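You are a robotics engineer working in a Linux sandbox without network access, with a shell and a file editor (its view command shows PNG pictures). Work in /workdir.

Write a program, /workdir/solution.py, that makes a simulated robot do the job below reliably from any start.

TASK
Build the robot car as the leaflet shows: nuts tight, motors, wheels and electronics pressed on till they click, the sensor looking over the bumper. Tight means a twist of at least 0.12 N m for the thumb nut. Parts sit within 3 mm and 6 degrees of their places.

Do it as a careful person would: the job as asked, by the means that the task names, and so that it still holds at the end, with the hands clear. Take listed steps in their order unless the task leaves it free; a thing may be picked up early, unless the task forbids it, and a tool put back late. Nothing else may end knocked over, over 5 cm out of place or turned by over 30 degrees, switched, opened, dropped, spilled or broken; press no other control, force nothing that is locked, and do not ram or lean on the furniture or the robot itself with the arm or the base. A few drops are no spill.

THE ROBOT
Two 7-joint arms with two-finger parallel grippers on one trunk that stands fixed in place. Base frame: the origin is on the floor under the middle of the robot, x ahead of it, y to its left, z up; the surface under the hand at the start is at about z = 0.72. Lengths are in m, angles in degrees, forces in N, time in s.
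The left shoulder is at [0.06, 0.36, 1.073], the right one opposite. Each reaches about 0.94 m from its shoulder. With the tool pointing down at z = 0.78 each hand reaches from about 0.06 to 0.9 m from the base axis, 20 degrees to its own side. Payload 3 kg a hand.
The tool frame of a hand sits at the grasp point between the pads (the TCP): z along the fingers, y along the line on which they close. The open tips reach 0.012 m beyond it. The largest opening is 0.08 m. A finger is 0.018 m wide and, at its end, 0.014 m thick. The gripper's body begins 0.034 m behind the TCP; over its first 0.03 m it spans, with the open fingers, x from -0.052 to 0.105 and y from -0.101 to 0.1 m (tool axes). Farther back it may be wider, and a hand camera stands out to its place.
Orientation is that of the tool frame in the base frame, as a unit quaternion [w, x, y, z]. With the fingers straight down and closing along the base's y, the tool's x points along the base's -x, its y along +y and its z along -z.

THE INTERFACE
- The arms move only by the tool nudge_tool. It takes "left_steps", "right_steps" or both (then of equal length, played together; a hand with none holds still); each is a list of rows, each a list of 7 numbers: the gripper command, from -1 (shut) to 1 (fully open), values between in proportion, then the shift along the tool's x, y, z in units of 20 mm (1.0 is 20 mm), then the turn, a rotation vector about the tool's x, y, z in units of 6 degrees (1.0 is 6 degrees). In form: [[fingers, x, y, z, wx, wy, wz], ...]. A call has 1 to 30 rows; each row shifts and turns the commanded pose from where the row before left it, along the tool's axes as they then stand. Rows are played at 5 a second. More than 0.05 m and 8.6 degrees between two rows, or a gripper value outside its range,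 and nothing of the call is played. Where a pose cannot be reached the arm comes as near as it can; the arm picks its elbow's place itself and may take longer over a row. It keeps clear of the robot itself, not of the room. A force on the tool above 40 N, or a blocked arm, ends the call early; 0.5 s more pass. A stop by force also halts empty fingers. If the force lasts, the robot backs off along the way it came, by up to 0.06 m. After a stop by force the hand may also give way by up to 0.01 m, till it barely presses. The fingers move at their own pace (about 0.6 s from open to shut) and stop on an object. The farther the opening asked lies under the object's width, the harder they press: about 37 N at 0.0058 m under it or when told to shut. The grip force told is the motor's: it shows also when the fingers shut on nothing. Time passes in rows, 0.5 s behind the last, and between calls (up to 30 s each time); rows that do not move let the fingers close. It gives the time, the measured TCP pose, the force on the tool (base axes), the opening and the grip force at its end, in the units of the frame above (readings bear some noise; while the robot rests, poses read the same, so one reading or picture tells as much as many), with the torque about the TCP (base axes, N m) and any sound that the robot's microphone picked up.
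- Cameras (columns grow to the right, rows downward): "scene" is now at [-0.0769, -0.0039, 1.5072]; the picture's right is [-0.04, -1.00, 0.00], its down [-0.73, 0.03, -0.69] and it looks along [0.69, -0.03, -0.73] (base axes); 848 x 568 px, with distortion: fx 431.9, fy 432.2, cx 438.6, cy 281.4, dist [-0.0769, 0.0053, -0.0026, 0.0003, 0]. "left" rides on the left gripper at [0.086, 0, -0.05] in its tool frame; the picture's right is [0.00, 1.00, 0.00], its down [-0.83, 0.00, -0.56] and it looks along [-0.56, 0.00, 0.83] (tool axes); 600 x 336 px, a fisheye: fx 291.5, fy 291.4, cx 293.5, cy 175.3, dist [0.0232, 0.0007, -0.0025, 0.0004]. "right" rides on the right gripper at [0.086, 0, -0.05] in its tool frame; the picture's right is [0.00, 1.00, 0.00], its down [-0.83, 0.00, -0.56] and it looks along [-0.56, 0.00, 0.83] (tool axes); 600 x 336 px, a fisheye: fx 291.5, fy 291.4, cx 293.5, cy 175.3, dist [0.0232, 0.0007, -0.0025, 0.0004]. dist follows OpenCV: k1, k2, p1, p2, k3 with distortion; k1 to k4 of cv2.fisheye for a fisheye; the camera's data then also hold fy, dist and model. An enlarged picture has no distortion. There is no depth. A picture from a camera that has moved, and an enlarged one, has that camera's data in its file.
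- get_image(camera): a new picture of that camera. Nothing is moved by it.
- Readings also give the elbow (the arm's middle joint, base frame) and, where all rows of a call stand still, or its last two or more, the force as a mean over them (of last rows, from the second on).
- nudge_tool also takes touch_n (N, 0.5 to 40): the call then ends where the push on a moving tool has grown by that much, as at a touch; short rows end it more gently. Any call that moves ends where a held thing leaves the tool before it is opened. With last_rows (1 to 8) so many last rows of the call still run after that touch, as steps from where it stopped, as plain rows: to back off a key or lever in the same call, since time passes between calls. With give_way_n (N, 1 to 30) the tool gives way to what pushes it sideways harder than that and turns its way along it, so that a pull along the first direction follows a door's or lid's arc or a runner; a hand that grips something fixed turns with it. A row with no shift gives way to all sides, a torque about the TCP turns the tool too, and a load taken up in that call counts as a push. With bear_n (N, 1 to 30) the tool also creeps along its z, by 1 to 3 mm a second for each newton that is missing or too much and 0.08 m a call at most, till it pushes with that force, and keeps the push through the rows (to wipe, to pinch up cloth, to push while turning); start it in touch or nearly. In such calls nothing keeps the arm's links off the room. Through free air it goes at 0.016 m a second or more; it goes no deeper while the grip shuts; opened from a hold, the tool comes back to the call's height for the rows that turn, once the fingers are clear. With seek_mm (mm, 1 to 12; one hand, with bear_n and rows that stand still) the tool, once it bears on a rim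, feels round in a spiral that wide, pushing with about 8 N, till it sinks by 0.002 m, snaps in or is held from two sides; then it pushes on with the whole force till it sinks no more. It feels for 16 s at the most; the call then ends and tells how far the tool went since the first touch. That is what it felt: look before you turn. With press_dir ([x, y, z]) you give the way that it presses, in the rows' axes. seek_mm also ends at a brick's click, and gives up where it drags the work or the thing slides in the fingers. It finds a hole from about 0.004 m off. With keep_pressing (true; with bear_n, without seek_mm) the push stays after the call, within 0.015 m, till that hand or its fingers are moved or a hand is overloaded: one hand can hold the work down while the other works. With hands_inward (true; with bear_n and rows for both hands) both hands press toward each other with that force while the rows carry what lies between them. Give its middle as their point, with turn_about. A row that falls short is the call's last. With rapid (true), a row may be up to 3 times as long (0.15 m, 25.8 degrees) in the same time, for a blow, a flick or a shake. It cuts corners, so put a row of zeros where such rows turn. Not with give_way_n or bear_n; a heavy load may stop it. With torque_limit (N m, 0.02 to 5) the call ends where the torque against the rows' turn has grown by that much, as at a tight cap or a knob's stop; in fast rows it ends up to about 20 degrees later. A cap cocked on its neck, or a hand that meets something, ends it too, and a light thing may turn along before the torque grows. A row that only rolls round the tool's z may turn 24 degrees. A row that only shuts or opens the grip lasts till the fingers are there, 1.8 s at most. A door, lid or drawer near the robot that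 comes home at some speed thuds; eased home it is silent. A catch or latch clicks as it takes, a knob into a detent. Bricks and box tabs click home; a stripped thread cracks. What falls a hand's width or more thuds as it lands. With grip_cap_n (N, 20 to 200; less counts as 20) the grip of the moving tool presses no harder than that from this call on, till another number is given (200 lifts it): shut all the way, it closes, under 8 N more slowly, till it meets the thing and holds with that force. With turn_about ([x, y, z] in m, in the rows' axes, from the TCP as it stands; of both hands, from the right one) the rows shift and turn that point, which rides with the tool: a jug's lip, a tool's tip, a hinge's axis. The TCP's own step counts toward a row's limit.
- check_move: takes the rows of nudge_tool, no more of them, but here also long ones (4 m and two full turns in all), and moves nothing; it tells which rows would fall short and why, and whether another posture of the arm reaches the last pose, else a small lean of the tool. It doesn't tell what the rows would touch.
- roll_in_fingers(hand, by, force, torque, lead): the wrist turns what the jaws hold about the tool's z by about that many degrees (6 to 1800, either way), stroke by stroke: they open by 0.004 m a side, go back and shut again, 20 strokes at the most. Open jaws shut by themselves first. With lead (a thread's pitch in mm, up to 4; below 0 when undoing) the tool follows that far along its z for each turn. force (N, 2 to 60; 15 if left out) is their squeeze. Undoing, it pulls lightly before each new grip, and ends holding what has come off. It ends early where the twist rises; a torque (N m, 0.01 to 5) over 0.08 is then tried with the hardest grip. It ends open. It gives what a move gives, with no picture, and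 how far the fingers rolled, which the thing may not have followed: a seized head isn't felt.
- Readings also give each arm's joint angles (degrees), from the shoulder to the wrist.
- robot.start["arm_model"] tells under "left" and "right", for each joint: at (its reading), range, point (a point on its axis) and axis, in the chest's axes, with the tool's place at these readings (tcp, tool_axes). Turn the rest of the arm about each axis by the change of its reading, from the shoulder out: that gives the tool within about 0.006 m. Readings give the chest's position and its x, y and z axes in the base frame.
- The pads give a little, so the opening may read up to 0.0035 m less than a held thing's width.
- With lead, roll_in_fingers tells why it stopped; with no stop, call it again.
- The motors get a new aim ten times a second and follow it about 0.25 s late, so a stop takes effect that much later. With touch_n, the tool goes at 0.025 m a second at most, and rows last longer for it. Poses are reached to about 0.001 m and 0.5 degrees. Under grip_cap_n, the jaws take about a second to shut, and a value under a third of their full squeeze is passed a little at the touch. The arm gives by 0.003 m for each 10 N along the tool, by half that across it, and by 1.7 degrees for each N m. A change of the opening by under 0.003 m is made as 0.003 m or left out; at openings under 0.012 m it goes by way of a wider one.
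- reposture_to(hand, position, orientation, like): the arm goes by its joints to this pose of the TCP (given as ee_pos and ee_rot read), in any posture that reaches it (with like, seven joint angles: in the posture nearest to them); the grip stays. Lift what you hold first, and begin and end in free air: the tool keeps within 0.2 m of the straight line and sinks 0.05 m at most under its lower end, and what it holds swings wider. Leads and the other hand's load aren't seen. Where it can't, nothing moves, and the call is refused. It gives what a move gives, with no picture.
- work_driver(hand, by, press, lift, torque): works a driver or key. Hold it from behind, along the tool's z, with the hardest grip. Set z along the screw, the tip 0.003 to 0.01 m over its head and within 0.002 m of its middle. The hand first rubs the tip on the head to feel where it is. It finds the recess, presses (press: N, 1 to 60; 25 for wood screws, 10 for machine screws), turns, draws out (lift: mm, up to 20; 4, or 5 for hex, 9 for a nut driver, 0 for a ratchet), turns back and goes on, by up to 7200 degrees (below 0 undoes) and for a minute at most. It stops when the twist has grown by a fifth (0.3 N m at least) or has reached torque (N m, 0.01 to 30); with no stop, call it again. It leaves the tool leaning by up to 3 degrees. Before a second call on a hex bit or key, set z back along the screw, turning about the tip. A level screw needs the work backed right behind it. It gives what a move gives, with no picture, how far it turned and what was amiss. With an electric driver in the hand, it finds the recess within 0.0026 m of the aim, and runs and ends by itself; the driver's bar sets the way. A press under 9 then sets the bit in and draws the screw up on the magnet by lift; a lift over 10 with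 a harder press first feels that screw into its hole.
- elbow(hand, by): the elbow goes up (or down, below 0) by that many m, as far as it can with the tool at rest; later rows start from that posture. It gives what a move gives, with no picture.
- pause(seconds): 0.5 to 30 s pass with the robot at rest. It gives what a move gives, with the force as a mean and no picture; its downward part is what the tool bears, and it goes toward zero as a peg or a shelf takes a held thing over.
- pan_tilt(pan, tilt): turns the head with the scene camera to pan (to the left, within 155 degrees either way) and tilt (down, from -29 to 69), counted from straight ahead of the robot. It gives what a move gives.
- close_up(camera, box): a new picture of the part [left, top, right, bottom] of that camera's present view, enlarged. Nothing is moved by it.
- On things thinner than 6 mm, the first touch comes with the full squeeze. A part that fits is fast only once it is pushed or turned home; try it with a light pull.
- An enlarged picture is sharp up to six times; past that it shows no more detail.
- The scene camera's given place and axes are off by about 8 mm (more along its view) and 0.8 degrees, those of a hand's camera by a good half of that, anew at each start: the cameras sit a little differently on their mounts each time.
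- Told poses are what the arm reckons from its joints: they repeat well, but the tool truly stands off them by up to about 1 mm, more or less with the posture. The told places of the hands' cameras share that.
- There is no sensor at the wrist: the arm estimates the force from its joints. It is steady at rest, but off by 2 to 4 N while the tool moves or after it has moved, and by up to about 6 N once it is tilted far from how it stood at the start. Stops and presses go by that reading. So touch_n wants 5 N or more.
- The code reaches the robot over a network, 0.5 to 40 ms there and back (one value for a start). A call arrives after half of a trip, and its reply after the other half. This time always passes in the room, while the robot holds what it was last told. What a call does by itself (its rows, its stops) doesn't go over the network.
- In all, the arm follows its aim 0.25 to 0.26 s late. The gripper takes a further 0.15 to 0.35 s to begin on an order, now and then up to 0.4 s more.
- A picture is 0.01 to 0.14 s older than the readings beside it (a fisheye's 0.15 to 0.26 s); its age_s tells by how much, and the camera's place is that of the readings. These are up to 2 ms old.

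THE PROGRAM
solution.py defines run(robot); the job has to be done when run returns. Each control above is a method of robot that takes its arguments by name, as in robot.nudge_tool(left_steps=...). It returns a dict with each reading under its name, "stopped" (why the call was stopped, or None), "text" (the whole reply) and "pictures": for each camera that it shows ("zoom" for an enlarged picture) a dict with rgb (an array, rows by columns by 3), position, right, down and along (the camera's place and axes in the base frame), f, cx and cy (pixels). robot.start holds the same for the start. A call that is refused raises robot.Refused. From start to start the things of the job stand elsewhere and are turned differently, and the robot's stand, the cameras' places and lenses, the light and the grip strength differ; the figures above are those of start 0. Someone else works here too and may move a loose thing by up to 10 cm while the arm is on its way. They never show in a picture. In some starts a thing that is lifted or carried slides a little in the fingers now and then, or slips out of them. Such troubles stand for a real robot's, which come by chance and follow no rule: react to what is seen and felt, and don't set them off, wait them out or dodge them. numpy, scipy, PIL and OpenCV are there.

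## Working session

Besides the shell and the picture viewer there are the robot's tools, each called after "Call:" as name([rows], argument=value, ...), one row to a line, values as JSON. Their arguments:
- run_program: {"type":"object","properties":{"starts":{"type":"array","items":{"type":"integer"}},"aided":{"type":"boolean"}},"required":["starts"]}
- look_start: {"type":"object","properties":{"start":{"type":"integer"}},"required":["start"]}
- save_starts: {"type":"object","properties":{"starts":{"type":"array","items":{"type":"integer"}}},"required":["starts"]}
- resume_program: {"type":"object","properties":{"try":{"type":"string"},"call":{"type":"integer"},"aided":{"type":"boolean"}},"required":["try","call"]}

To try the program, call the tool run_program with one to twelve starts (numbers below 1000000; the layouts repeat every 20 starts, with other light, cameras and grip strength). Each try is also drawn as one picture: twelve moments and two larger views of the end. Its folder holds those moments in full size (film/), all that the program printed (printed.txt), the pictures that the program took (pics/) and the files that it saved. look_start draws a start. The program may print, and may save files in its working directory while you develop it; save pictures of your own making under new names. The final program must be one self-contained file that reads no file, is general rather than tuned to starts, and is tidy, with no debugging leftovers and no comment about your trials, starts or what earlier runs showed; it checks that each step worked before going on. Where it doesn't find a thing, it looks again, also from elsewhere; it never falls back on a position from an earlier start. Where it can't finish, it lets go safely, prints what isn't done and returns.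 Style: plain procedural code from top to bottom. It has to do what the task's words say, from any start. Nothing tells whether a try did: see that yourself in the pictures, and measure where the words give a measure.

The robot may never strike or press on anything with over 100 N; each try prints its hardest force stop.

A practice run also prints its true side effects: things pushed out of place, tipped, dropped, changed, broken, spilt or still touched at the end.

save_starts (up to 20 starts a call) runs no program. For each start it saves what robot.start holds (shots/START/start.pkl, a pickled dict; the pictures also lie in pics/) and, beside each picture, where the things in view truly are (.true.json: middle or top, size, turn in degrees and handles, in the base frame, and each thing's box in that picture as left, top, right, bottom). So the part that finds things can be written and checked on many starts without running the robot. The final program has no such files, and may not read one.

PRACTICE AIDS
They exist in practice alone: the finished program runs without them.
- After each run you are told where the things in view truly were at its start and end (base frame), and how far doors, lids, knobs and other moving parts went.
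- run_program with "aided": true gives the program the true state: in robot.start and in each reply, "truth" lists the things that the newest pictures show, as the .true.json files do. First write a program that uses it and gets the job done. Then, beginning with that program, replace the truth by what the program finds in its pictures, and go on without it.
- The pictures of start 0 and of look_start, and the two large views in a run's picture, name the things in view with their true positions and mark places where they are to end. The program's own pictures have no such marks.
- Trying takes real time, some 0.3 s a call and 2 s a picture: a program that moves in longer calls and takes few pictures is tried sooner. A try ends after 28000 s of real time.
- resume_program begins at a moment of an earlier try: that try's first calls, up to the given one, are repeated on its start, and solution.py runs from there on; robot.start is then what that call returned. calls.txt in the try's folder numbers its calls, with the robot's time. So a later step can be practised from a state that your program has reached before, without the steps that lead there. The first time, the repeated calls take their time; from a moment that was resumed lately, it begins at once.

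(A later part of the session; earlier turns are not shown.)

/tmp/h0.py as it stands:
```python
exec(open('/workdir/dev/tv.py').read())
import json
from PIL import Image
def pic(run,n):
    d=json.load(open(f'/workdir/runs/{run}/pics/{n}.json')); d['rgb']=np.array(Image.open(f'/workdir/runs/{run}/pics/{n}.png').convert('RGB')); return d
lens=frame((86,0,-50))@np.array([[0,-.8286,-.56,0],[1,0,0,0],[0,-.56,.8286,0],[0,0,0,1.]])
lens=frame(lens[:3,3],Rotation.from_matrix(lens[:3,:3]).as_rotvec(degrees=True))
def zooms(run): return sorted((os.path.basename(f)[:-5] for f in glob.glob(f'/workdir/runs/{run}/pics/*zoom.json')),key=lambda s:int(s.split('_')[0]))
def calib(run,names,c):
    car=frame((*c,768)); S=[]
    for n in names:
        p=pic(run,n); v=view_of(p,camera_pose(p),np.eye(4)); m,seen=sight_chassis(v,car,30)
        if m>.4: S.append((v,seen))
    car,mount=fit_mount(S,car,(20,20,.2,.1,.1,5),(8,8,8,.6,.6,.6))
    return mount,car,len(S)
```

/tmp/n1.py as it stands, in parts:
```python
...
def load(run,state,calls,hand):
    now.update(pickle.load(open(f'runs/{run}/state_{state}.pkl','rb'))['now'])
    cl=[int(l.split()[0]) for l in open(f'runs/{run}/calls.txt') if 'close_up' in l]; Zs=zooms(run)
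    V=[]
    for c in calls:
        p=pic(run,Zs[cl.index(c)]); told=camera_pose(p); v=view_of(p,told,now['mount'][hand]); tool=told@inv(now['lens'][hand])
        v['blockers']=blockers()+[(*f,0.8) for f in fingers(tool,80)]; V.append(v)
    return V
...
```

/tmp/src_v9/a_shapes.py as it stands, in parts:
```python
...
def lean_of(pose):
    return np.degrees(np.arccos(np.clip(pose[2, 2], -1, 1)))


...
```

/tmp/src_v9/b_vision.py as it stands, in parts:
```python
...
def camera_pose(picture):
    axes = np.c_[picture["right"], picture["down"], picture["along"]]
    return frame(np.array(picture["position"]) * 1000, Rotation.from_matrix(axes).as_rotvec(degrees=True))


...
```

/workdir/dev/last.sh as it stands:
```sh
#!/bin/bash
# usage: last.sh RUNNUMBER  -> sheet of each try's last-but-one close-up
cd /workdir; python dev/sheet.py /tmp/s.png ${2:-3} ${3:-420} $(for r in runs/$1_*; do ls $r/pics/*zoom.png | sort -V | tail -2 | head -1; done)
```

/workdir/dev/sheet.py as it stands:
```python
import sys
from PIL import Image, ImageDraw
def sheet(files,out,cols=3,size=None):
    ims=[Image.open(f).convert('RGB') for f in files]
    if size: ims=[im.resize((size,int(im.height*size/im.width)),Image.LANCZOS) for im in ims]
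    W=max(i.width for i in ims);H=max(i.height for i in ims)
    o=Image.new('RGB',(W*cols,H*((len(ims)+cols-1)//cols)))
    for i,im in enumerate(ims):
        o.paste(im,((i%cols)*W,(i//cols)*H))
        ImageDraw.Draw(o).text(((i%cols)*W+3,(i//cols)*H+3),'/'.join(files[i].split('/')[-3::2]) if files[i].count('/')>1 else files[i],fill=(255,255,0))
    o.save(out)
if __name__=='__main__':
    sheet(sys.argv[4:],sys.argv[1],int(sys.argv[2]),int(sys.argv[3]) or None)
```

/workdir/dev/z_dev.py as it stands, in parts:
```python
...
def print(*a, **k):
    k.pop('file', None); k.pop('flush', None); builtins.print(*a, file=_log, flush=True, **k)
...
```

```bash
cd /workdir; dev/last.sh 050; awk '{d=$2-p; p=$2; if($4=="close_up") printf "\n%s c ", $1; else printf "%.1f ", d}' runs/050_start1048/calls.txt | awk '$1>330 && $1<760' | cut -c1-70 | tr '\n' '|'; python - <<'EOF'
exec(open('/tmp/h0.py').read())
run='050_start1048'; cl=[int(l.split()[0]) for l in open(f'runs/{run}/calls.txt') if 'close_up' in l]
print()
for c,n in zip(cl,zooms(run)):
    if 330<c<760:
        d=json.load(open(f'runs/{run}/pics/{n}.json')); t=camera_pose(d)@inv(lens); print(c,n[:3],t[:3,3].round(1),'%.1f'%(180-lean_of(t)),end=' | ')
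EOF
```

```text
337 c 2.8 |339 c 5.3 |341 c 3.1 |343 c 7.4 |345 c 1.9 |347 c 3.1 1.5 |350 c 7.7 3.9 |353 c 2.8 1.4 2.1 1.4 1.5 2.5 8.2 1.1 1.1 1.2 1.1 8.2 1.1 1.2 1.1 1.1 |420 c 2.2 |422 c 3.2 |424 c 2.9 |426 c 6.0 |428 c 2.1 |430 c 3.3 1.5 |433 c 7.4 3.8 |436 c 2.6 1.6 2.2 2.3 |441 c 2.1 1.4 2.2 2.1 |446 c 2.8 1.3 2.1 2.4 |451 c 2.8 1.6 2.1 2.4 |456 c 2.7 1.4 2.2 2.1 6.3 |462 c 3.0 1.5 2.0 3.1 1.1 |468 c |469 c |470 c 5.7 |472 c 4.0 |474 c 4.0 |476 c 12.9 |478 c 3.0 |480 c 5.8 |482 c 1.9 |484 c 3.1 1.1 1.5 |488 c 6.4 |490 c 3.0 1.1 1.1 1.2 1.1 1.8 2.1 1.4 1.9 2.6 1.1 1.1 1.2 8.3 1.2 1.1 |563 c 2.3 |565 c 3.3 |567 c 3.0 |569 c 6.2 |571 c 2.2 |573 c 3.2 1.1 1.1 1.6 |578 c 6.7 |580 c 2.9 1.2 1.1 1.7 2.2 1.3 1.8 2.5 1.2 8.1 1.1 1.2 8.7 1.2 7.9 1.1 |649 c 2.2 |651 c 3.1 |653 c 3.0 |655 c 5.1 |657 c 2.1 |659 c 3.3 1.2 1.1 1.5 |664 c 6.2 |666 c 2.7 1.1 1.8 2.2 1.3 1.6 2.5 1.1 8.0 1.1 1.2 1.1 1.1 8.1 1.1 1.2 |736 c 2.2 |738 c 4.6 1.4 3.9 |742 c 2.8 |744 c 5.5 |746 c 2.4 |748 c 3.6 1.6 |751 c 7.8 2.5 |754 c 3.3 1.9 2.1 2.1 2.2 2.1 1.5 2.0 1.7 |
337 379 [582.3 -60.6 908.6] 0.0 | 339 381 [538.7 -62.  850.2] 0.1 | 341 383 [654.  -42.1 913.7] 0.2 | 343 386 [610.  -41.6 853.4] 0.2 | 345 388 [364.2   4.4 878.1] 0.2 | 347 390 [385.2 -33.9 797.1] 0.3 | 350 393 [385.3 -34.3 756. ] 0.2 | 353 396 [611.2 -41.6 834.4] 0.4 | 420 468 [655.6 -45.2 914.4] 0.2 | 422 470 [609.9 -42.1 855.4] 0.2 | 424 472 [655.6 -82.  913.5] 0.2 | 426 474 [610.9 -81.1 853.6] 0.6 | 428 476 [408.3 -47.8 879.4] 0.2 | 430 478 [384.9 -86.  797.9] 0.1 | 433 481 [386.  -86.5 757.1] 0.3 | 436 484 [612.8 -80.2 834.9] 0.6 | 441 489 [611.6 -80.  833.1] 0.3 | 446 495 [612.  -81.4 832.7] 0.8 | 451 500 [611.8 -81.  832.2] 0.8 | 456 505 [611.9 -79.3 832.5] 1.9 | 462 511 [ 611.5 -248.5  768.9] 1.9 | 468 517 [ -60.8   -7.5 1402.6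] 72.4 | 469 518 [ -60.8   -7.3 1402.6] 72.4 | 470 520 [ -60.8   -7.3 1402.6] 72.4 | 472 522 [ 603.5 -241.5  878.8] 0.2 | 474 524 [ 606.2 -257.6  879.2] 0.1 | 476 526 [ 620.1 -253.5  879.2] 0.1 | 478 528 [656.  -82.5 913.2] 0.2 | 480 530 [610.4 -79.1 854.3] 0.6 | 482 532 [ 635.7 -212.2  879.4] 0.3 | 484 534 [ 610.5 -249.9  798.7] 0.3 | 488 538 [ 611.5 -250.   756.1] 0.3 | 490 540 [611.9 -78.9 836.8] 0.3 | 563 617 [655.6 -81.9 913.5] 0.2 | 565 619 [609.8 -79.8 855.8] 0.5 | 567 621 [511.5 -44.6 913.9] 0.1 | 569 623 [465.4 -42.1 855.1] 0.1 | 571 625 [386.9  63.1 879. ] 0.1 | 573 627 [385.7  17.4 798. ] 0.1 | 578 632 [385.7  16.9 756.5] 0.1 | 580 634 [463.4 -42.  837.4] 0.6 | 649 705 [510.7 -44.8 913.9] 0.4 | 651 708 [466.  -41.8 855.6] 0.2 | 653 710 [511.  -82.4 913.6] 0.2 | 655 712 [466.1 -79.9 854.6] 0.3 | 657 714 [397.3 -95.1 878.8] 0.3 | 659 716 [ 385.2 -138.7  797.9] 0.1 | 664 721 [ 385.9 -138.3  755.9] 0.3 | 666 723 [466.7 -80.5 836.6] 0.2 | 736 795 [511.  -82.2 913. ] 0.2 | 738 797 [466.2 -80.2 856.3] 0.2 | 742 801 [545.4 -59.9 919.7] 0.2 | 744 803 [501.1 -60.  863.1] 0.4 | 746 805 [492.9 226.1 878.5] 0.4 | 748 807 [447.7 225.5 805.9] 0.1 | 751 810 [447.9 225.8 763.5] 0.2 | 754 813 [501.1 -60.6 842. ] 1.3 | 
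```

View /tmp/s.png

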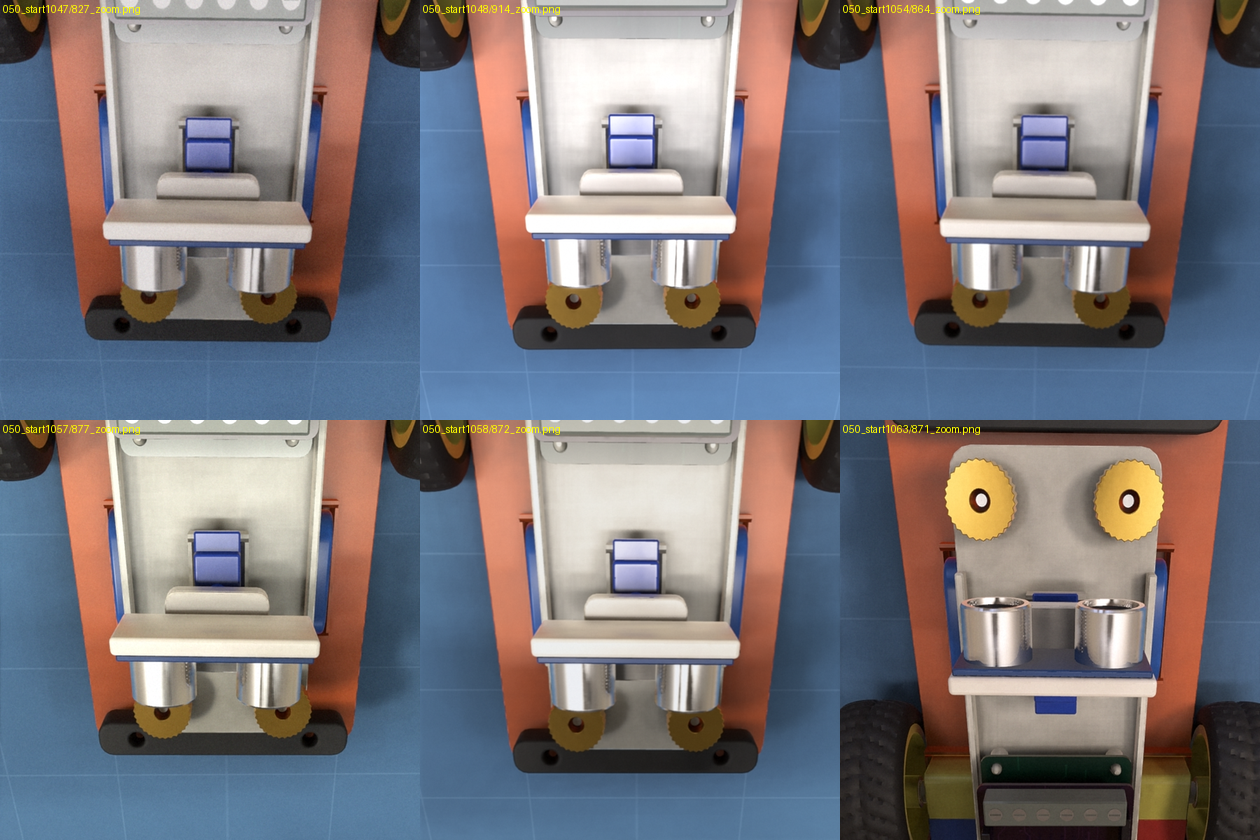

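Call:
run_program(starts=[1059,1060,1070,1089,1073,1076])

```text
start 1059: the program ran to its end; ended at 1913 s after 837 calls; force stops 0; side effects: none; picture: runs/051_start1059/film.png
truly, at the start (base frame, m): battery pack middle [0.572, 0.245, 0.749], turned -90.0 degrees; bumper bar middle [0.427, 0.215, 0.747], turned -90.0 degrees; upper deck middle [0.495, -0.278, 0.749], turned -90.0 degrees; deck spacer middle [0.572, 0.165, 0.753], turned -90.0 degrees; deck spacer middle [0.542, 0.12, 0.753], turned -90.0 degrees; deck spacer middle [0.512, 0.165, 0.753], turned -90.0 degrees; deck spacer middle [0.482, 0.12, 0.753], turned -90.0 degrees; red banded motor middle [0.662, 0.175, 0.751], turned -90.0 degrees; car wheel middle [0.661, 0.258, 0.773], turned 180.0 degrees; blue banded motor middle [0.662, -0.195, 0.751], turned -90.0 degrees; car wheel middle [0.661, -0.278, 0.773], turned 0.0 degrees; thumb nut middle [0.435, 0.068, 0.745], turned -90.0 degrees; thumb nut middle [0.435, 0.016, 0.745], turned -90.0 degrees; thumb nut middle [0.435, -0.036, 0.745], turned -90.0 degrees; thumb nut middle [0.435, -0.088, 0.745], turned -90.0 degrees; control board middle [0.552, -0.18, 0.752], turned -90.0 degrees
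truly, at the end (base frame, m): battery pack middle [0.549, -0.01, 0.777], turned -90.0 degrees; bumper bar middle [0.494, -0.01, 0.775], turned -90.0 degrees; upper deck middle [0.587, -0.01, 0.803], turned -90.0 degrees; deck spacer middle [0.66, -0.029, 0.781], turned -120.0 degrees; deck spacer middle [0.66, 0.01, 0.781], turned -89.0 degrees; deck spacer middle [0.515, -0.029, 0.781], turned -28.0 degrees; deck spacer middle [0.516, 0.009, 0.781], turned -30.0 degrees; red banded motor middle [0.629, 0.028, 0.779], turned -90.0 degrees; car wheel middle [0.609, 0.055, 0.779], turned 180.0 degrees; blue banded motor middle [0.63, -0.048, 0.779], turned -90.0 degrees; car wheel middle [0.61, -0.074, 0.779], turned 1.0 degrees; thumb nut middle [0.516, 0.009, 0.803], turned 28.0 degrees; thumb nut middle [0.66, 0.01, 0.803], turned -61.0 degrees; thumb nut middle [0.66, -0.028, 0.803], turned 178.0 degrees; thumb nut middle [0.516, -0.029, 0.803], turned 164.0 degrees; control board middle [0.613, -0.01, 0.812], turned -90.0 degrees
battery: the battery slipped out of the fingers
nut: the nut slipped out of the fingers

start 1060: the program ran to its end; ended at 1991 s after 838 calls; force stops 0; side effects: none; picture: runs/051_start1060/film.png
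truly, at the start (base frame, m): battery pack middle [0.672, 0.195, 0.749], turned -90.0 degrees; bumper bar middle [0.527, 0.165, 0.747], turned -90.0 degrees; upper deck middle [0.595, -0.328, 0.749], turned -90.0 degrees; deck spacer middle [0.672, 0.115, 0.753], turned -90.0 degrees; deck spacer middle [0.642, 0.07, 0.753], turned -90.0 degrees; deck spacer middle [0.612, 0.115, 0.753], turned -90.0 degrees; deck spacer middle [0.582, 0.07, 0.753], turned -90.0 degrees; red banded motor middle [0.762, 0.125, 0.751], turned -90.0 degrees; car wheel middle [0.761, 0.208, 0.773], turned -180.0 degrees; blue banded motor middle [0.762, -0.245, 0.751], turned -90.0 degrees; car wheel middle [0.761, -0.328, 0.773], turned 0.0 degrees; thumb nut middle [0.535, 0.018, 0.745], turned -90.0 degrees; thumb nut middle [0.535, -0.034, 0.745], turned -90.0 degrees; thumb nut middle [0.535, -0.086, 0.745], turned -90.0 degrees; thumb nut middle [0.535, -0.138, 0.745], turned -90.0 degrees; control board middle [0.652, -0.23, 0.752], turned -90.0 degrees
truly, at the end (base frame, m): battery pack middle [0.651, -0.06, 0.777], turned -90.0 degrees; bumper bar middle [0.594, -0.061, 0.775], turned -89.0 degrees; upper deck middle [0.688, -0.06, 0.803], turned -90.0 degrees; deck spacer middle [0.616, -0.079, 0.781], turned -44.0 degrees; deck spacer middle [0.76, -0.041, 0.781], turned -76.0 degrees; deck spacer middle [0.616, -0.041, 0.781], turned -30.0 degrees; deck spacer middle [0.76, -0.079, 0.781], turned -119.0 degrees; red banded motor middle [0.729, -0.021, 0.779], turned -90.0 degrees; car wheel middle [0.709, 0.005, 0.779], turned 180.0 degrees; blue banded motor middle [0.73, -0.097, 0.779], turned -89.0 degrees; car wheel middle [0.71, -0.124, 0.779], turned 178.0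 degrees; thumb nut middle [0.616, -0.041, 0.803], turned 153.0 degrees; thumb nut middle [0.76, -0.04, 0.803], turned 124.0 degrees; thumb nut middle [0.76, -0.078, 0.803], turned -177.0 degrees; thumb nut middle [0.616, -0.079, 0.803], turned 159.0 degrees; control board middle [0.714, -0.059, 0.812], turned -90.0 degrees
red motor: the red motor is not where it was
nut: the nut slipped out of the fingers
nut: the fingers did not get round the nut

start 1070: the program ran to its end; ended at 1915 s after 819 calls; force stops 0; side effects: none; picture: runs/051_start1070/film.png
truly, at the start (base frame, m): battery pack middle [0.572, 0.095, 0.749], turned -90.0 degrees; bumper bar middle [0.427, 0.065, 0.747], turned -90.0 degrees; upper deck middle [0.495, -0.428, 0.749], turned -90.0 degrees; deck spacer middle [0.572, 0.015, 0.753], turned -90.0 degrees; deck spacer middle [0.542, -0.03, 0.753], turned -90.0 degrees; deck spacer middle [0.512, 0.015, 0.753], turned -90.0 degrees; deck spacer middle [0.482, -0.03, 0.753], turned -90.0 degrees; red banded motor middle [0.662, 0.025, 0.751], turned -90.0 degrees; car wheel middle [0.661, 0.108, 0.773], turned -180.0 degrees; blue banded motor middle [0.662, -0.345, 0.751], turned -90.0 degrees; car wheel middle [0.661, -0.428, 0.773], turned 0.0 degrees; thumb nut middle [0.435, -0.082, 0.745], turned -90.0 degrees; thumb nut middle [0.435, -0.134, 0.745], turned -90.0 degrees; thumb nut middle [0.435, -0.186, 0.745], turned -90.0 degrees; thumb nut middle [0.435, -0.238, 0.745], turned -90.0 degrees; control board middle [0.552, -0.33, 0.752], turned -90.0 degrees
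truly, at the end (base frame, m): battery pack middle [0.551, -0.159, 0.777], turned -90.0 degrees; bumper bar middle [0.494, -0.16, 0.775], turned -90.0 degrees; upper deck middle [0.587, -0.159, 0.803], turned -90.0 degrees; deck spacer middle [0.66, -0.178, 0.781], turned -106.0 degrees; deck spacer middle [0.659, -0.14, 0.781], turned -75.0 degrees; deck spacer middle [0.516, -0.178, 0.781], turned -143.0 degrees; deck spacer middle [0.516, -0.141, 0.781], turned 137.0 degrees; red banded motor middle [0.629, -0.121, 0.779], turned -90.0 degrees; car wheel middle [0.609, -0.095, 0.779], turned 180.0 degrees; blue banded motor middle [0.629, -0.197, 0.779], turned -90.0 degrees; car wheel middle [0.61, -0.224, 0.779], turned 0.0 degrees; thumb nut middle [0.516, -0.141, 0.803], turned 153.0 degrees; thumb nut middle [0.66, -0.14, 0.803], turned 121.0 degrees; thumb nut middle [0.66, -0.178, 0.803], turned 179.0 degrees; thumb nut middle [0.516, -0.179, 0.803], turned -180.0 degrees; control board middle [0.613, -0.159, 0.812], turned -90.0 degrees
wheel: the wheel slipped out of the fingers
battery: the battery is not where it was
spacer: the spacer slipped out of the fingers

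start 1089: the program ran to its end; ended at 1860 s after 795 calls; force stops 0; side effects: none; picture: runs/051_start1089/film.png
truly, at the start (base frame, m): battery pack middle [0.722, 0.145, 0.749], turned -90.0 degrees; bumper bar middle [0.577, 0.115, 0.747], turned -90.0 degrees; upper deck middle [0.645, -0.378, 0.749], turned -90.0 degrees; deck spacer middle [0.722, 0.065, 0.753], turned -90.0 degrees; deck spacer middle [0.692, 0.02, 0.753], turned -90.0 degrees; deck spacer middle [0.662, 0.065, 0.753], turned -90.0 degrees; deck spacer middle [0.632, 0.02, 0.753], turned -90.0 degrees; red banded motor middle [0.812, 0.075, 0.751], turned -90.0 degrees; car wheel middle [0.811, 0.158, 0.773], turned -180.0 degrees; blue banded motor middle [0.812, -0.295, 0.751], turned -90.0 degrees; car wheel middle [0.811, -0.378, 0.773], turned 0.0 degrees; thumb nut middle [0.585, -0.032, 0.745], turned -90.0 degrees; thumb nut middle [0.585, -0.084, 0.745], turned -90.0 degrees; thumb nut middle [0.585, -0.136, 0.745], turned -90.0 degrees; thumb nut middle [0.585, -0.188, 0.745], turned -90.0 degrees; control board middle [0.702, -0.28, 0.752], turned -90.0 degrees
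truly, at the end (base frame, m): battery pack middle [0.701, -0.109, 0.777], turned -90.0 degrees; bumper bar middle [0.644, -0.11, 0.775], turned -90.0 degrees; upper deck middle [0.737, -0.11, 0.803], turned -90.0 degrees; deck spacer middle [0.666, -0.128, 0.781], turned -32.0 degrees; deck spacer middle [0.81, -0.091, 0.781], turned -75.0 degrees; deck spacer middle [0.666, -0.09, 0.781], turned -150.0 degrees; deck spacer middle [0.81, -0.129, 0.781], turned -106.0 degrees; red banded motor middle [0.779, -0.071, 0.779], turned -90.0 degrees; car wheel middle [0.76, -0.045, 0.779], turned 180.0 degrees; blue banded motor middle [0.779, -0.148, 0.779], turned -90.0 degrees; car wheel middle [0.76, -0.174, 0.779], turned 2.0 degrees; thumb nut middle [0.666, -0.091, 0.803], turned 90.0 degrees; thumb nut middle [0.81, -0.09, 0.803], turned -150.0 degrees; thumb nut middle [0.81, -0.128, 0.803], turned 174.0 degrees; thumb nut middle [0.666, -0.129, 0.803], turned 179.0 degrees; control board middle [0.764, -0.11, 0.812], turned -90.0 degrees
nut: the nut slipped out of the fingers

start 1073: the program ran to its end; ended at 1266 s after 518 calls; force stops 0; side effects: none; picture: runs/051_start1073/film.png
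truly, at the start (base frame, m): battery pack middle [0.672, 0.245, 0.749], turned -90.0 degrees; bumper bar middle [0.527, 0.215, 0.747], turned -90.0 degrees; upper deck middle [0.595, -0.278, 0.749], turned -90.0 degrees; deck spacer middle [0.672, 0.165, 0.753], turned -90.0 degrees; deck spacer middle [0.642, 0.12, 0.753], turned -90.0 degrees; deck spacer middle [0.612, 0.165, 0.753], turned -90.0 degrees; deck spacer middle [0.582, 0.12, 0.753], turned -90.0 degrees; red banded motor middle [0.762, 0.175, 0.751], turned -90.0 degrees; car wheel middle [0.761, 0.258, 0.773], turned 180.0 degrees; blue banded motor middle [0.762, -0.195, 0.751], turned -90.0 degrees; car wheel middle [0.761, -0.278, 0.773], turned 0.0 degrees; thumb nut middle [0.535, 0.068, 0.745], turned -90.0 degrees; thumb nut middle [0.535, 0.016, 0.745], turned -90.0 degrees; thumb nut middle [0.535, -0.036, 0.745], turned -90.0 degrees; thumb nut middle [0.535, -0.088, 0.745], turned -90.0 degrees; control board middle [0.652, -0.18, 0.752], turned -90.0 degrees
truly, at the end (base frame, m): battery pack middle [0.651, -0.01, 0.777], turned -90.0 degrees; bumper bar middle [0.593, -0.01, 0.775], turned -90.0 degrees; upper deck middle [0.687, -0.01, 0.803], turned -90.0 degrees; deck spacer middle [0.616, -0.029, 0.781], turned -45.0 degrees; deck spacer middle [0.759, 0.01, 0.781], turned -105.0 degrees; deck spacer middle [0.616, 0.009, 0.781], turned -46.0 degrees; deck spacer middle [0.759, -0.028, 0.781], turned -105.0 degrees; red banded motor middle [0.729, 0.029, 0.779], turned -89.0 degrees; car wheel middle [0.709, 0.055, 0.779], turned -180.0 degrees; blue banded motor middle [0.729, -0.048, 0.779], turned -90.0 degrees; car wheel middle [0.71, -0.074, 0.779], turned 1.0 degrees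; thumb nut middle [0.535, 0.068, 0.745], turned -90.0 degrees; thumb nut middle [0.759, 0.01, 0.803], turned -58.0 degrees; thumb nut middle [0.765, -0.08, 0.745], turned -151.0 degrees; thumb nut middle [0.535, -0.088, 0.745], turned -90.0 degrees; control board middle [0.652, -0.18, 0.752], turned -90.0 degrees
nut: the nut slipped out of the fingers
nut: no hand can bring the nut to its place
nut: the fingers did not get round the nut
nut: no hand can bring the nut to its place
nut: the fingers did not get round the nut
nut: no hand can bring the nut to its place
nut: no hand can bring the nut to its place
nut: no hand can bring the nut to its place
Stopped: the nut could not be mounted. Not done: nut, nut, nut, servo, board, shield, sensor.

start 1076: the program ran to its end; ended at 1970 s after 889 calls; force stops 0; side effects: none; picture: runs/051_start1076/film.png
truly, at the start (base frame, m): battery pack middle [0.672, 0.095, 0.749], turned -90.0 degrees; bumper bar middle [0.527, 0.065, 0.747], turned -90.0 degrees; upper deck middle [0.595, -0.428, 0.749], turned -90.0 degrees; deck spacer middle [0.672, 0.015, 0.753], turned -90.0 degrees; deck spacer middle [0.642, -0.03, 0.753], turned -90.0 degrees; deck spacer middle [0.612, 0.015, 0.753], turned -90.0 degrees; deck spacer middle [0.582, -0.03, 0.753], turned -90.0 degrees; red banded motor middle [0.762, 0.025, 0.751], turned -90.0 degrees; car wheel middle [0.761, 0.108, 0.773], turned -180.0 degrees; blue banded motor middle [0.762, -0.345, 0.751], turned -90.0 degrees; car wheel middle [0.761, -0.428, 0.773], turned 0.0 degrees; thumb nut middle [0.535, -0.082, 0.745], turned -90.0 degrees; thumb nut middle [0.535, -0.134, 0.745], turned -90.0 degrees; thumb nut middle [0.535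, -0.186, 0.745], turned -90.0 degrees; thumb nut middle [0.535, -0.238, 0.745], turned -90.0 degrees; control board middle [0.652, -0.33, 0.752], turned -90.0 degrees
truly, at the end (base frame, m): battery pack middle [0.651, -0.159, 0.777], turned -90.0 degrees; bumper bar middle [0.594, -0.159, 0.775], turned -90.0 degrees; upper deck middle [0.688, -0.159, 0.803], turned -90.0 degrees; deck spacer middle [0.76, -0.178, 0.781], turned -109.0 degrees; deck spacer middle [0.76, -0.14, 0.781], turned -62.0 degrees; deck spacer middle [0.616, -0.178, 0.781], turned -148.0 degrees; deck spacer middle [0.616, -0.14, 0.781], turned -151.0 degrees; red banded motor middle [0.73, -0.121, 0.779], turned -90.0 degrees; car wheel middle [0.71, -0.095, 0.779], turned 180.0 degrees; blue banded motor middle [0.73, -0.197, 0.779], turned -90.0 degrees; car wheel middle [0.71, -0.224, 0.779], turned 0.0 degrees; thumb nut middle [0.616, -0.14, 0.803], turned 167.0 degrees; thumb nut middle [0.76, -0.14, 0.803], turned -152.0 degrees; thumb nut middle [0.76, -0.178, 0.803], turned -179.0 degrees; thumb nut middle [0.616, -0.178, 0.803], turned 177.0 degrees; control board middle [0.714, -0.159, 0.812], turned -90.0 degrees
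nut: the nut did not go home
nut: the nut did not go home
```

```bash
cd /workdir; cmp solution.py /tmp/final_v9.py && echo same; wc -l solution.py; cat dev/last.sh; dev/last.sh 051; ls -la /tmp/s.png
```

```text
same
1787 solution.py
#!/bin/bash
# usage: last.sh RUNNUMBER  -> sheet of each try's last-but-one close-up
cd /workdir; python dev/sheet.py /tmp/s.png ${2:-3} ${3:-420} $(for r in runs/$1_*; do ls $r/pics/*zoom.png | sort -V | tail -2 | head -1; done)
-rw-r--r-- 1 agent agent 1341242 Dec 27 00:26 /tmp/s.png
```

View /tmp/s.png

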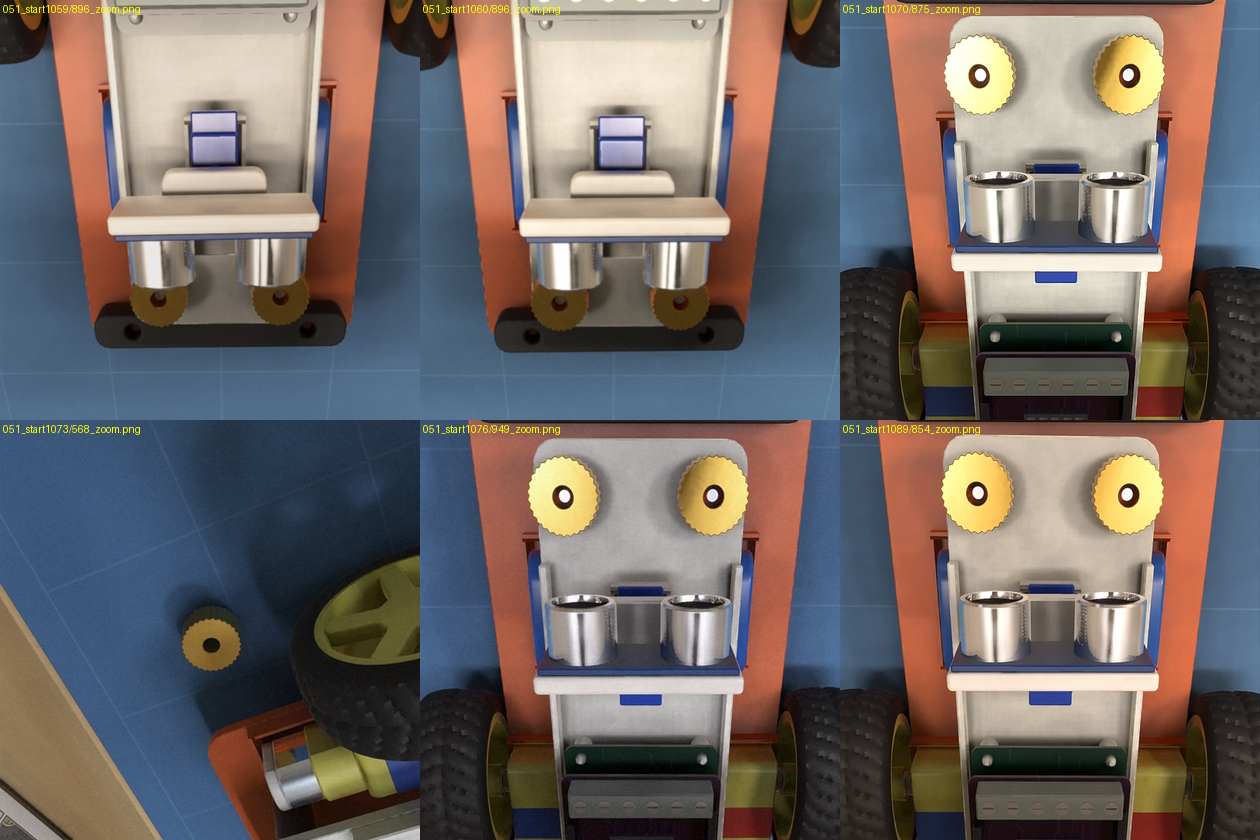

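```bash
cd /workdir; tail -30 runs/051_start1073/printed.txt; echo ------; for r in runs/050_* runs/051_*; do echo "== $r"; cat $r/printed.txt | cut -c1-170 | tail -12; done
```

```text
nut: the nut slipped out of the fingers
nut: no hand can bring the nut to its place
nut: the fingers did not get round the nut
nut: no hand can bring the nut to its place
nut: the fingers did not get round the nut
nut: no hand can bring the nut to its place
nut: no hand can bring the nut to its place
nut: no hand can bring the nut to its place
Stopped: the nut could not be mounted. Not done: nut, nut, nut, servo, board, shield, sensor.
------
== runs/050_start1047
== runs/050_start1048
blue motor: the blue motor is not where it was
nut: the nut did not go home
== runs/050_start1054
deck: the deck slipped out of the fingers
nut: the nut slipped out of the fingers
== runs/050_start1057
== runs/050_start1058
== runs/050_start1063
nut: the nut is not where it was
== runs/051_start1059
battery: the battery slipped out of the fingers
nut: the nut slipped out of the fingers
== runs/051_start1060
red motor: the red motor is not where it was
nut: the nut slipped out of the fingers
nut: the fingers did not get round the nut
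== runs/051_start1070
wheel: the wheel slipped out of the fingers
battery: the battery is not where it was
spacer: the spacer slipped out of the fingers
== runs/051_start1073
nut: the nut slipped out of the fingers
nut: no hand can bring the nut to its place
nut: the fingers did not get round the nut
nut: no hand can bring the nut to its place
nut: the fingers did not get round the nut
nut: no hand can bring the nut to its place
nut: no hand can bring the nut to its place
nut: no hand can bring the nut to its place
Stopped: the nut could not be mounted. Not done: nut, nut, nut, servo, board, shield, sensor.
== runs/051_start1076
nut: the nut did not go home
nut: the nut did not go home
== runs/051_start1089
nut: the nut slipped out of the fingers
```

```bash
cd /workdir; python -m py_compile solution.py && echo compiles; grep -n -i -E "truth|open\(|np\.load|pickle|imread|imwrite|\.save\(|debug|TODO|start [0-9]|earlier run|trial" solution.py | head; sed -n 1,30p solution.py
```

```text
compiles
"""Builds the robot car of the leaflet.

Every part is a small model of convex pieces. The head camera finds the parts by colour and outline, the hand cameras
measure them by fitting the models' edges, and a planner picks a grip that can be reached and touches nothing else.
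Lengths are in mm and angles in degrees; a pose is a 4 x 4 matrix. In each part's own axes z is up and -x is the
car's front.
"""
import contextlib
import itertools

import cv2
import numpy as np
from numpy.linalg import inv, norm
from scipy.optimize import least_squares
from scipy.spatial import ConvexHull
from scipy.spatial.transform import Rotation

HANDS = ("left", "right")
SIDE = {"left": 1, "right": -1}
UP = np.array([0.0, 0.0, 1.0])
MAT = (-160, 160, -305, 305)  # the mat's edges in its own x and y
MAT_RIM = 5.0  # how far the board under the mat stands out
LEAFLET_FOOT = 180.0  # in the mat's x; the leaflet leans back from there
LEAFLET_SLOPE = 0.42
TABLE = 720.0
PLATE_OVER_MAT = 28.0
MAT_OVER_TABLE = 20.0
OVER_LOOSE_PARTS = 36.0  # the least height over the mat at which a part is carried
CLEARANCE = 126.0  # the height over the mat at which the fingertips travel
```

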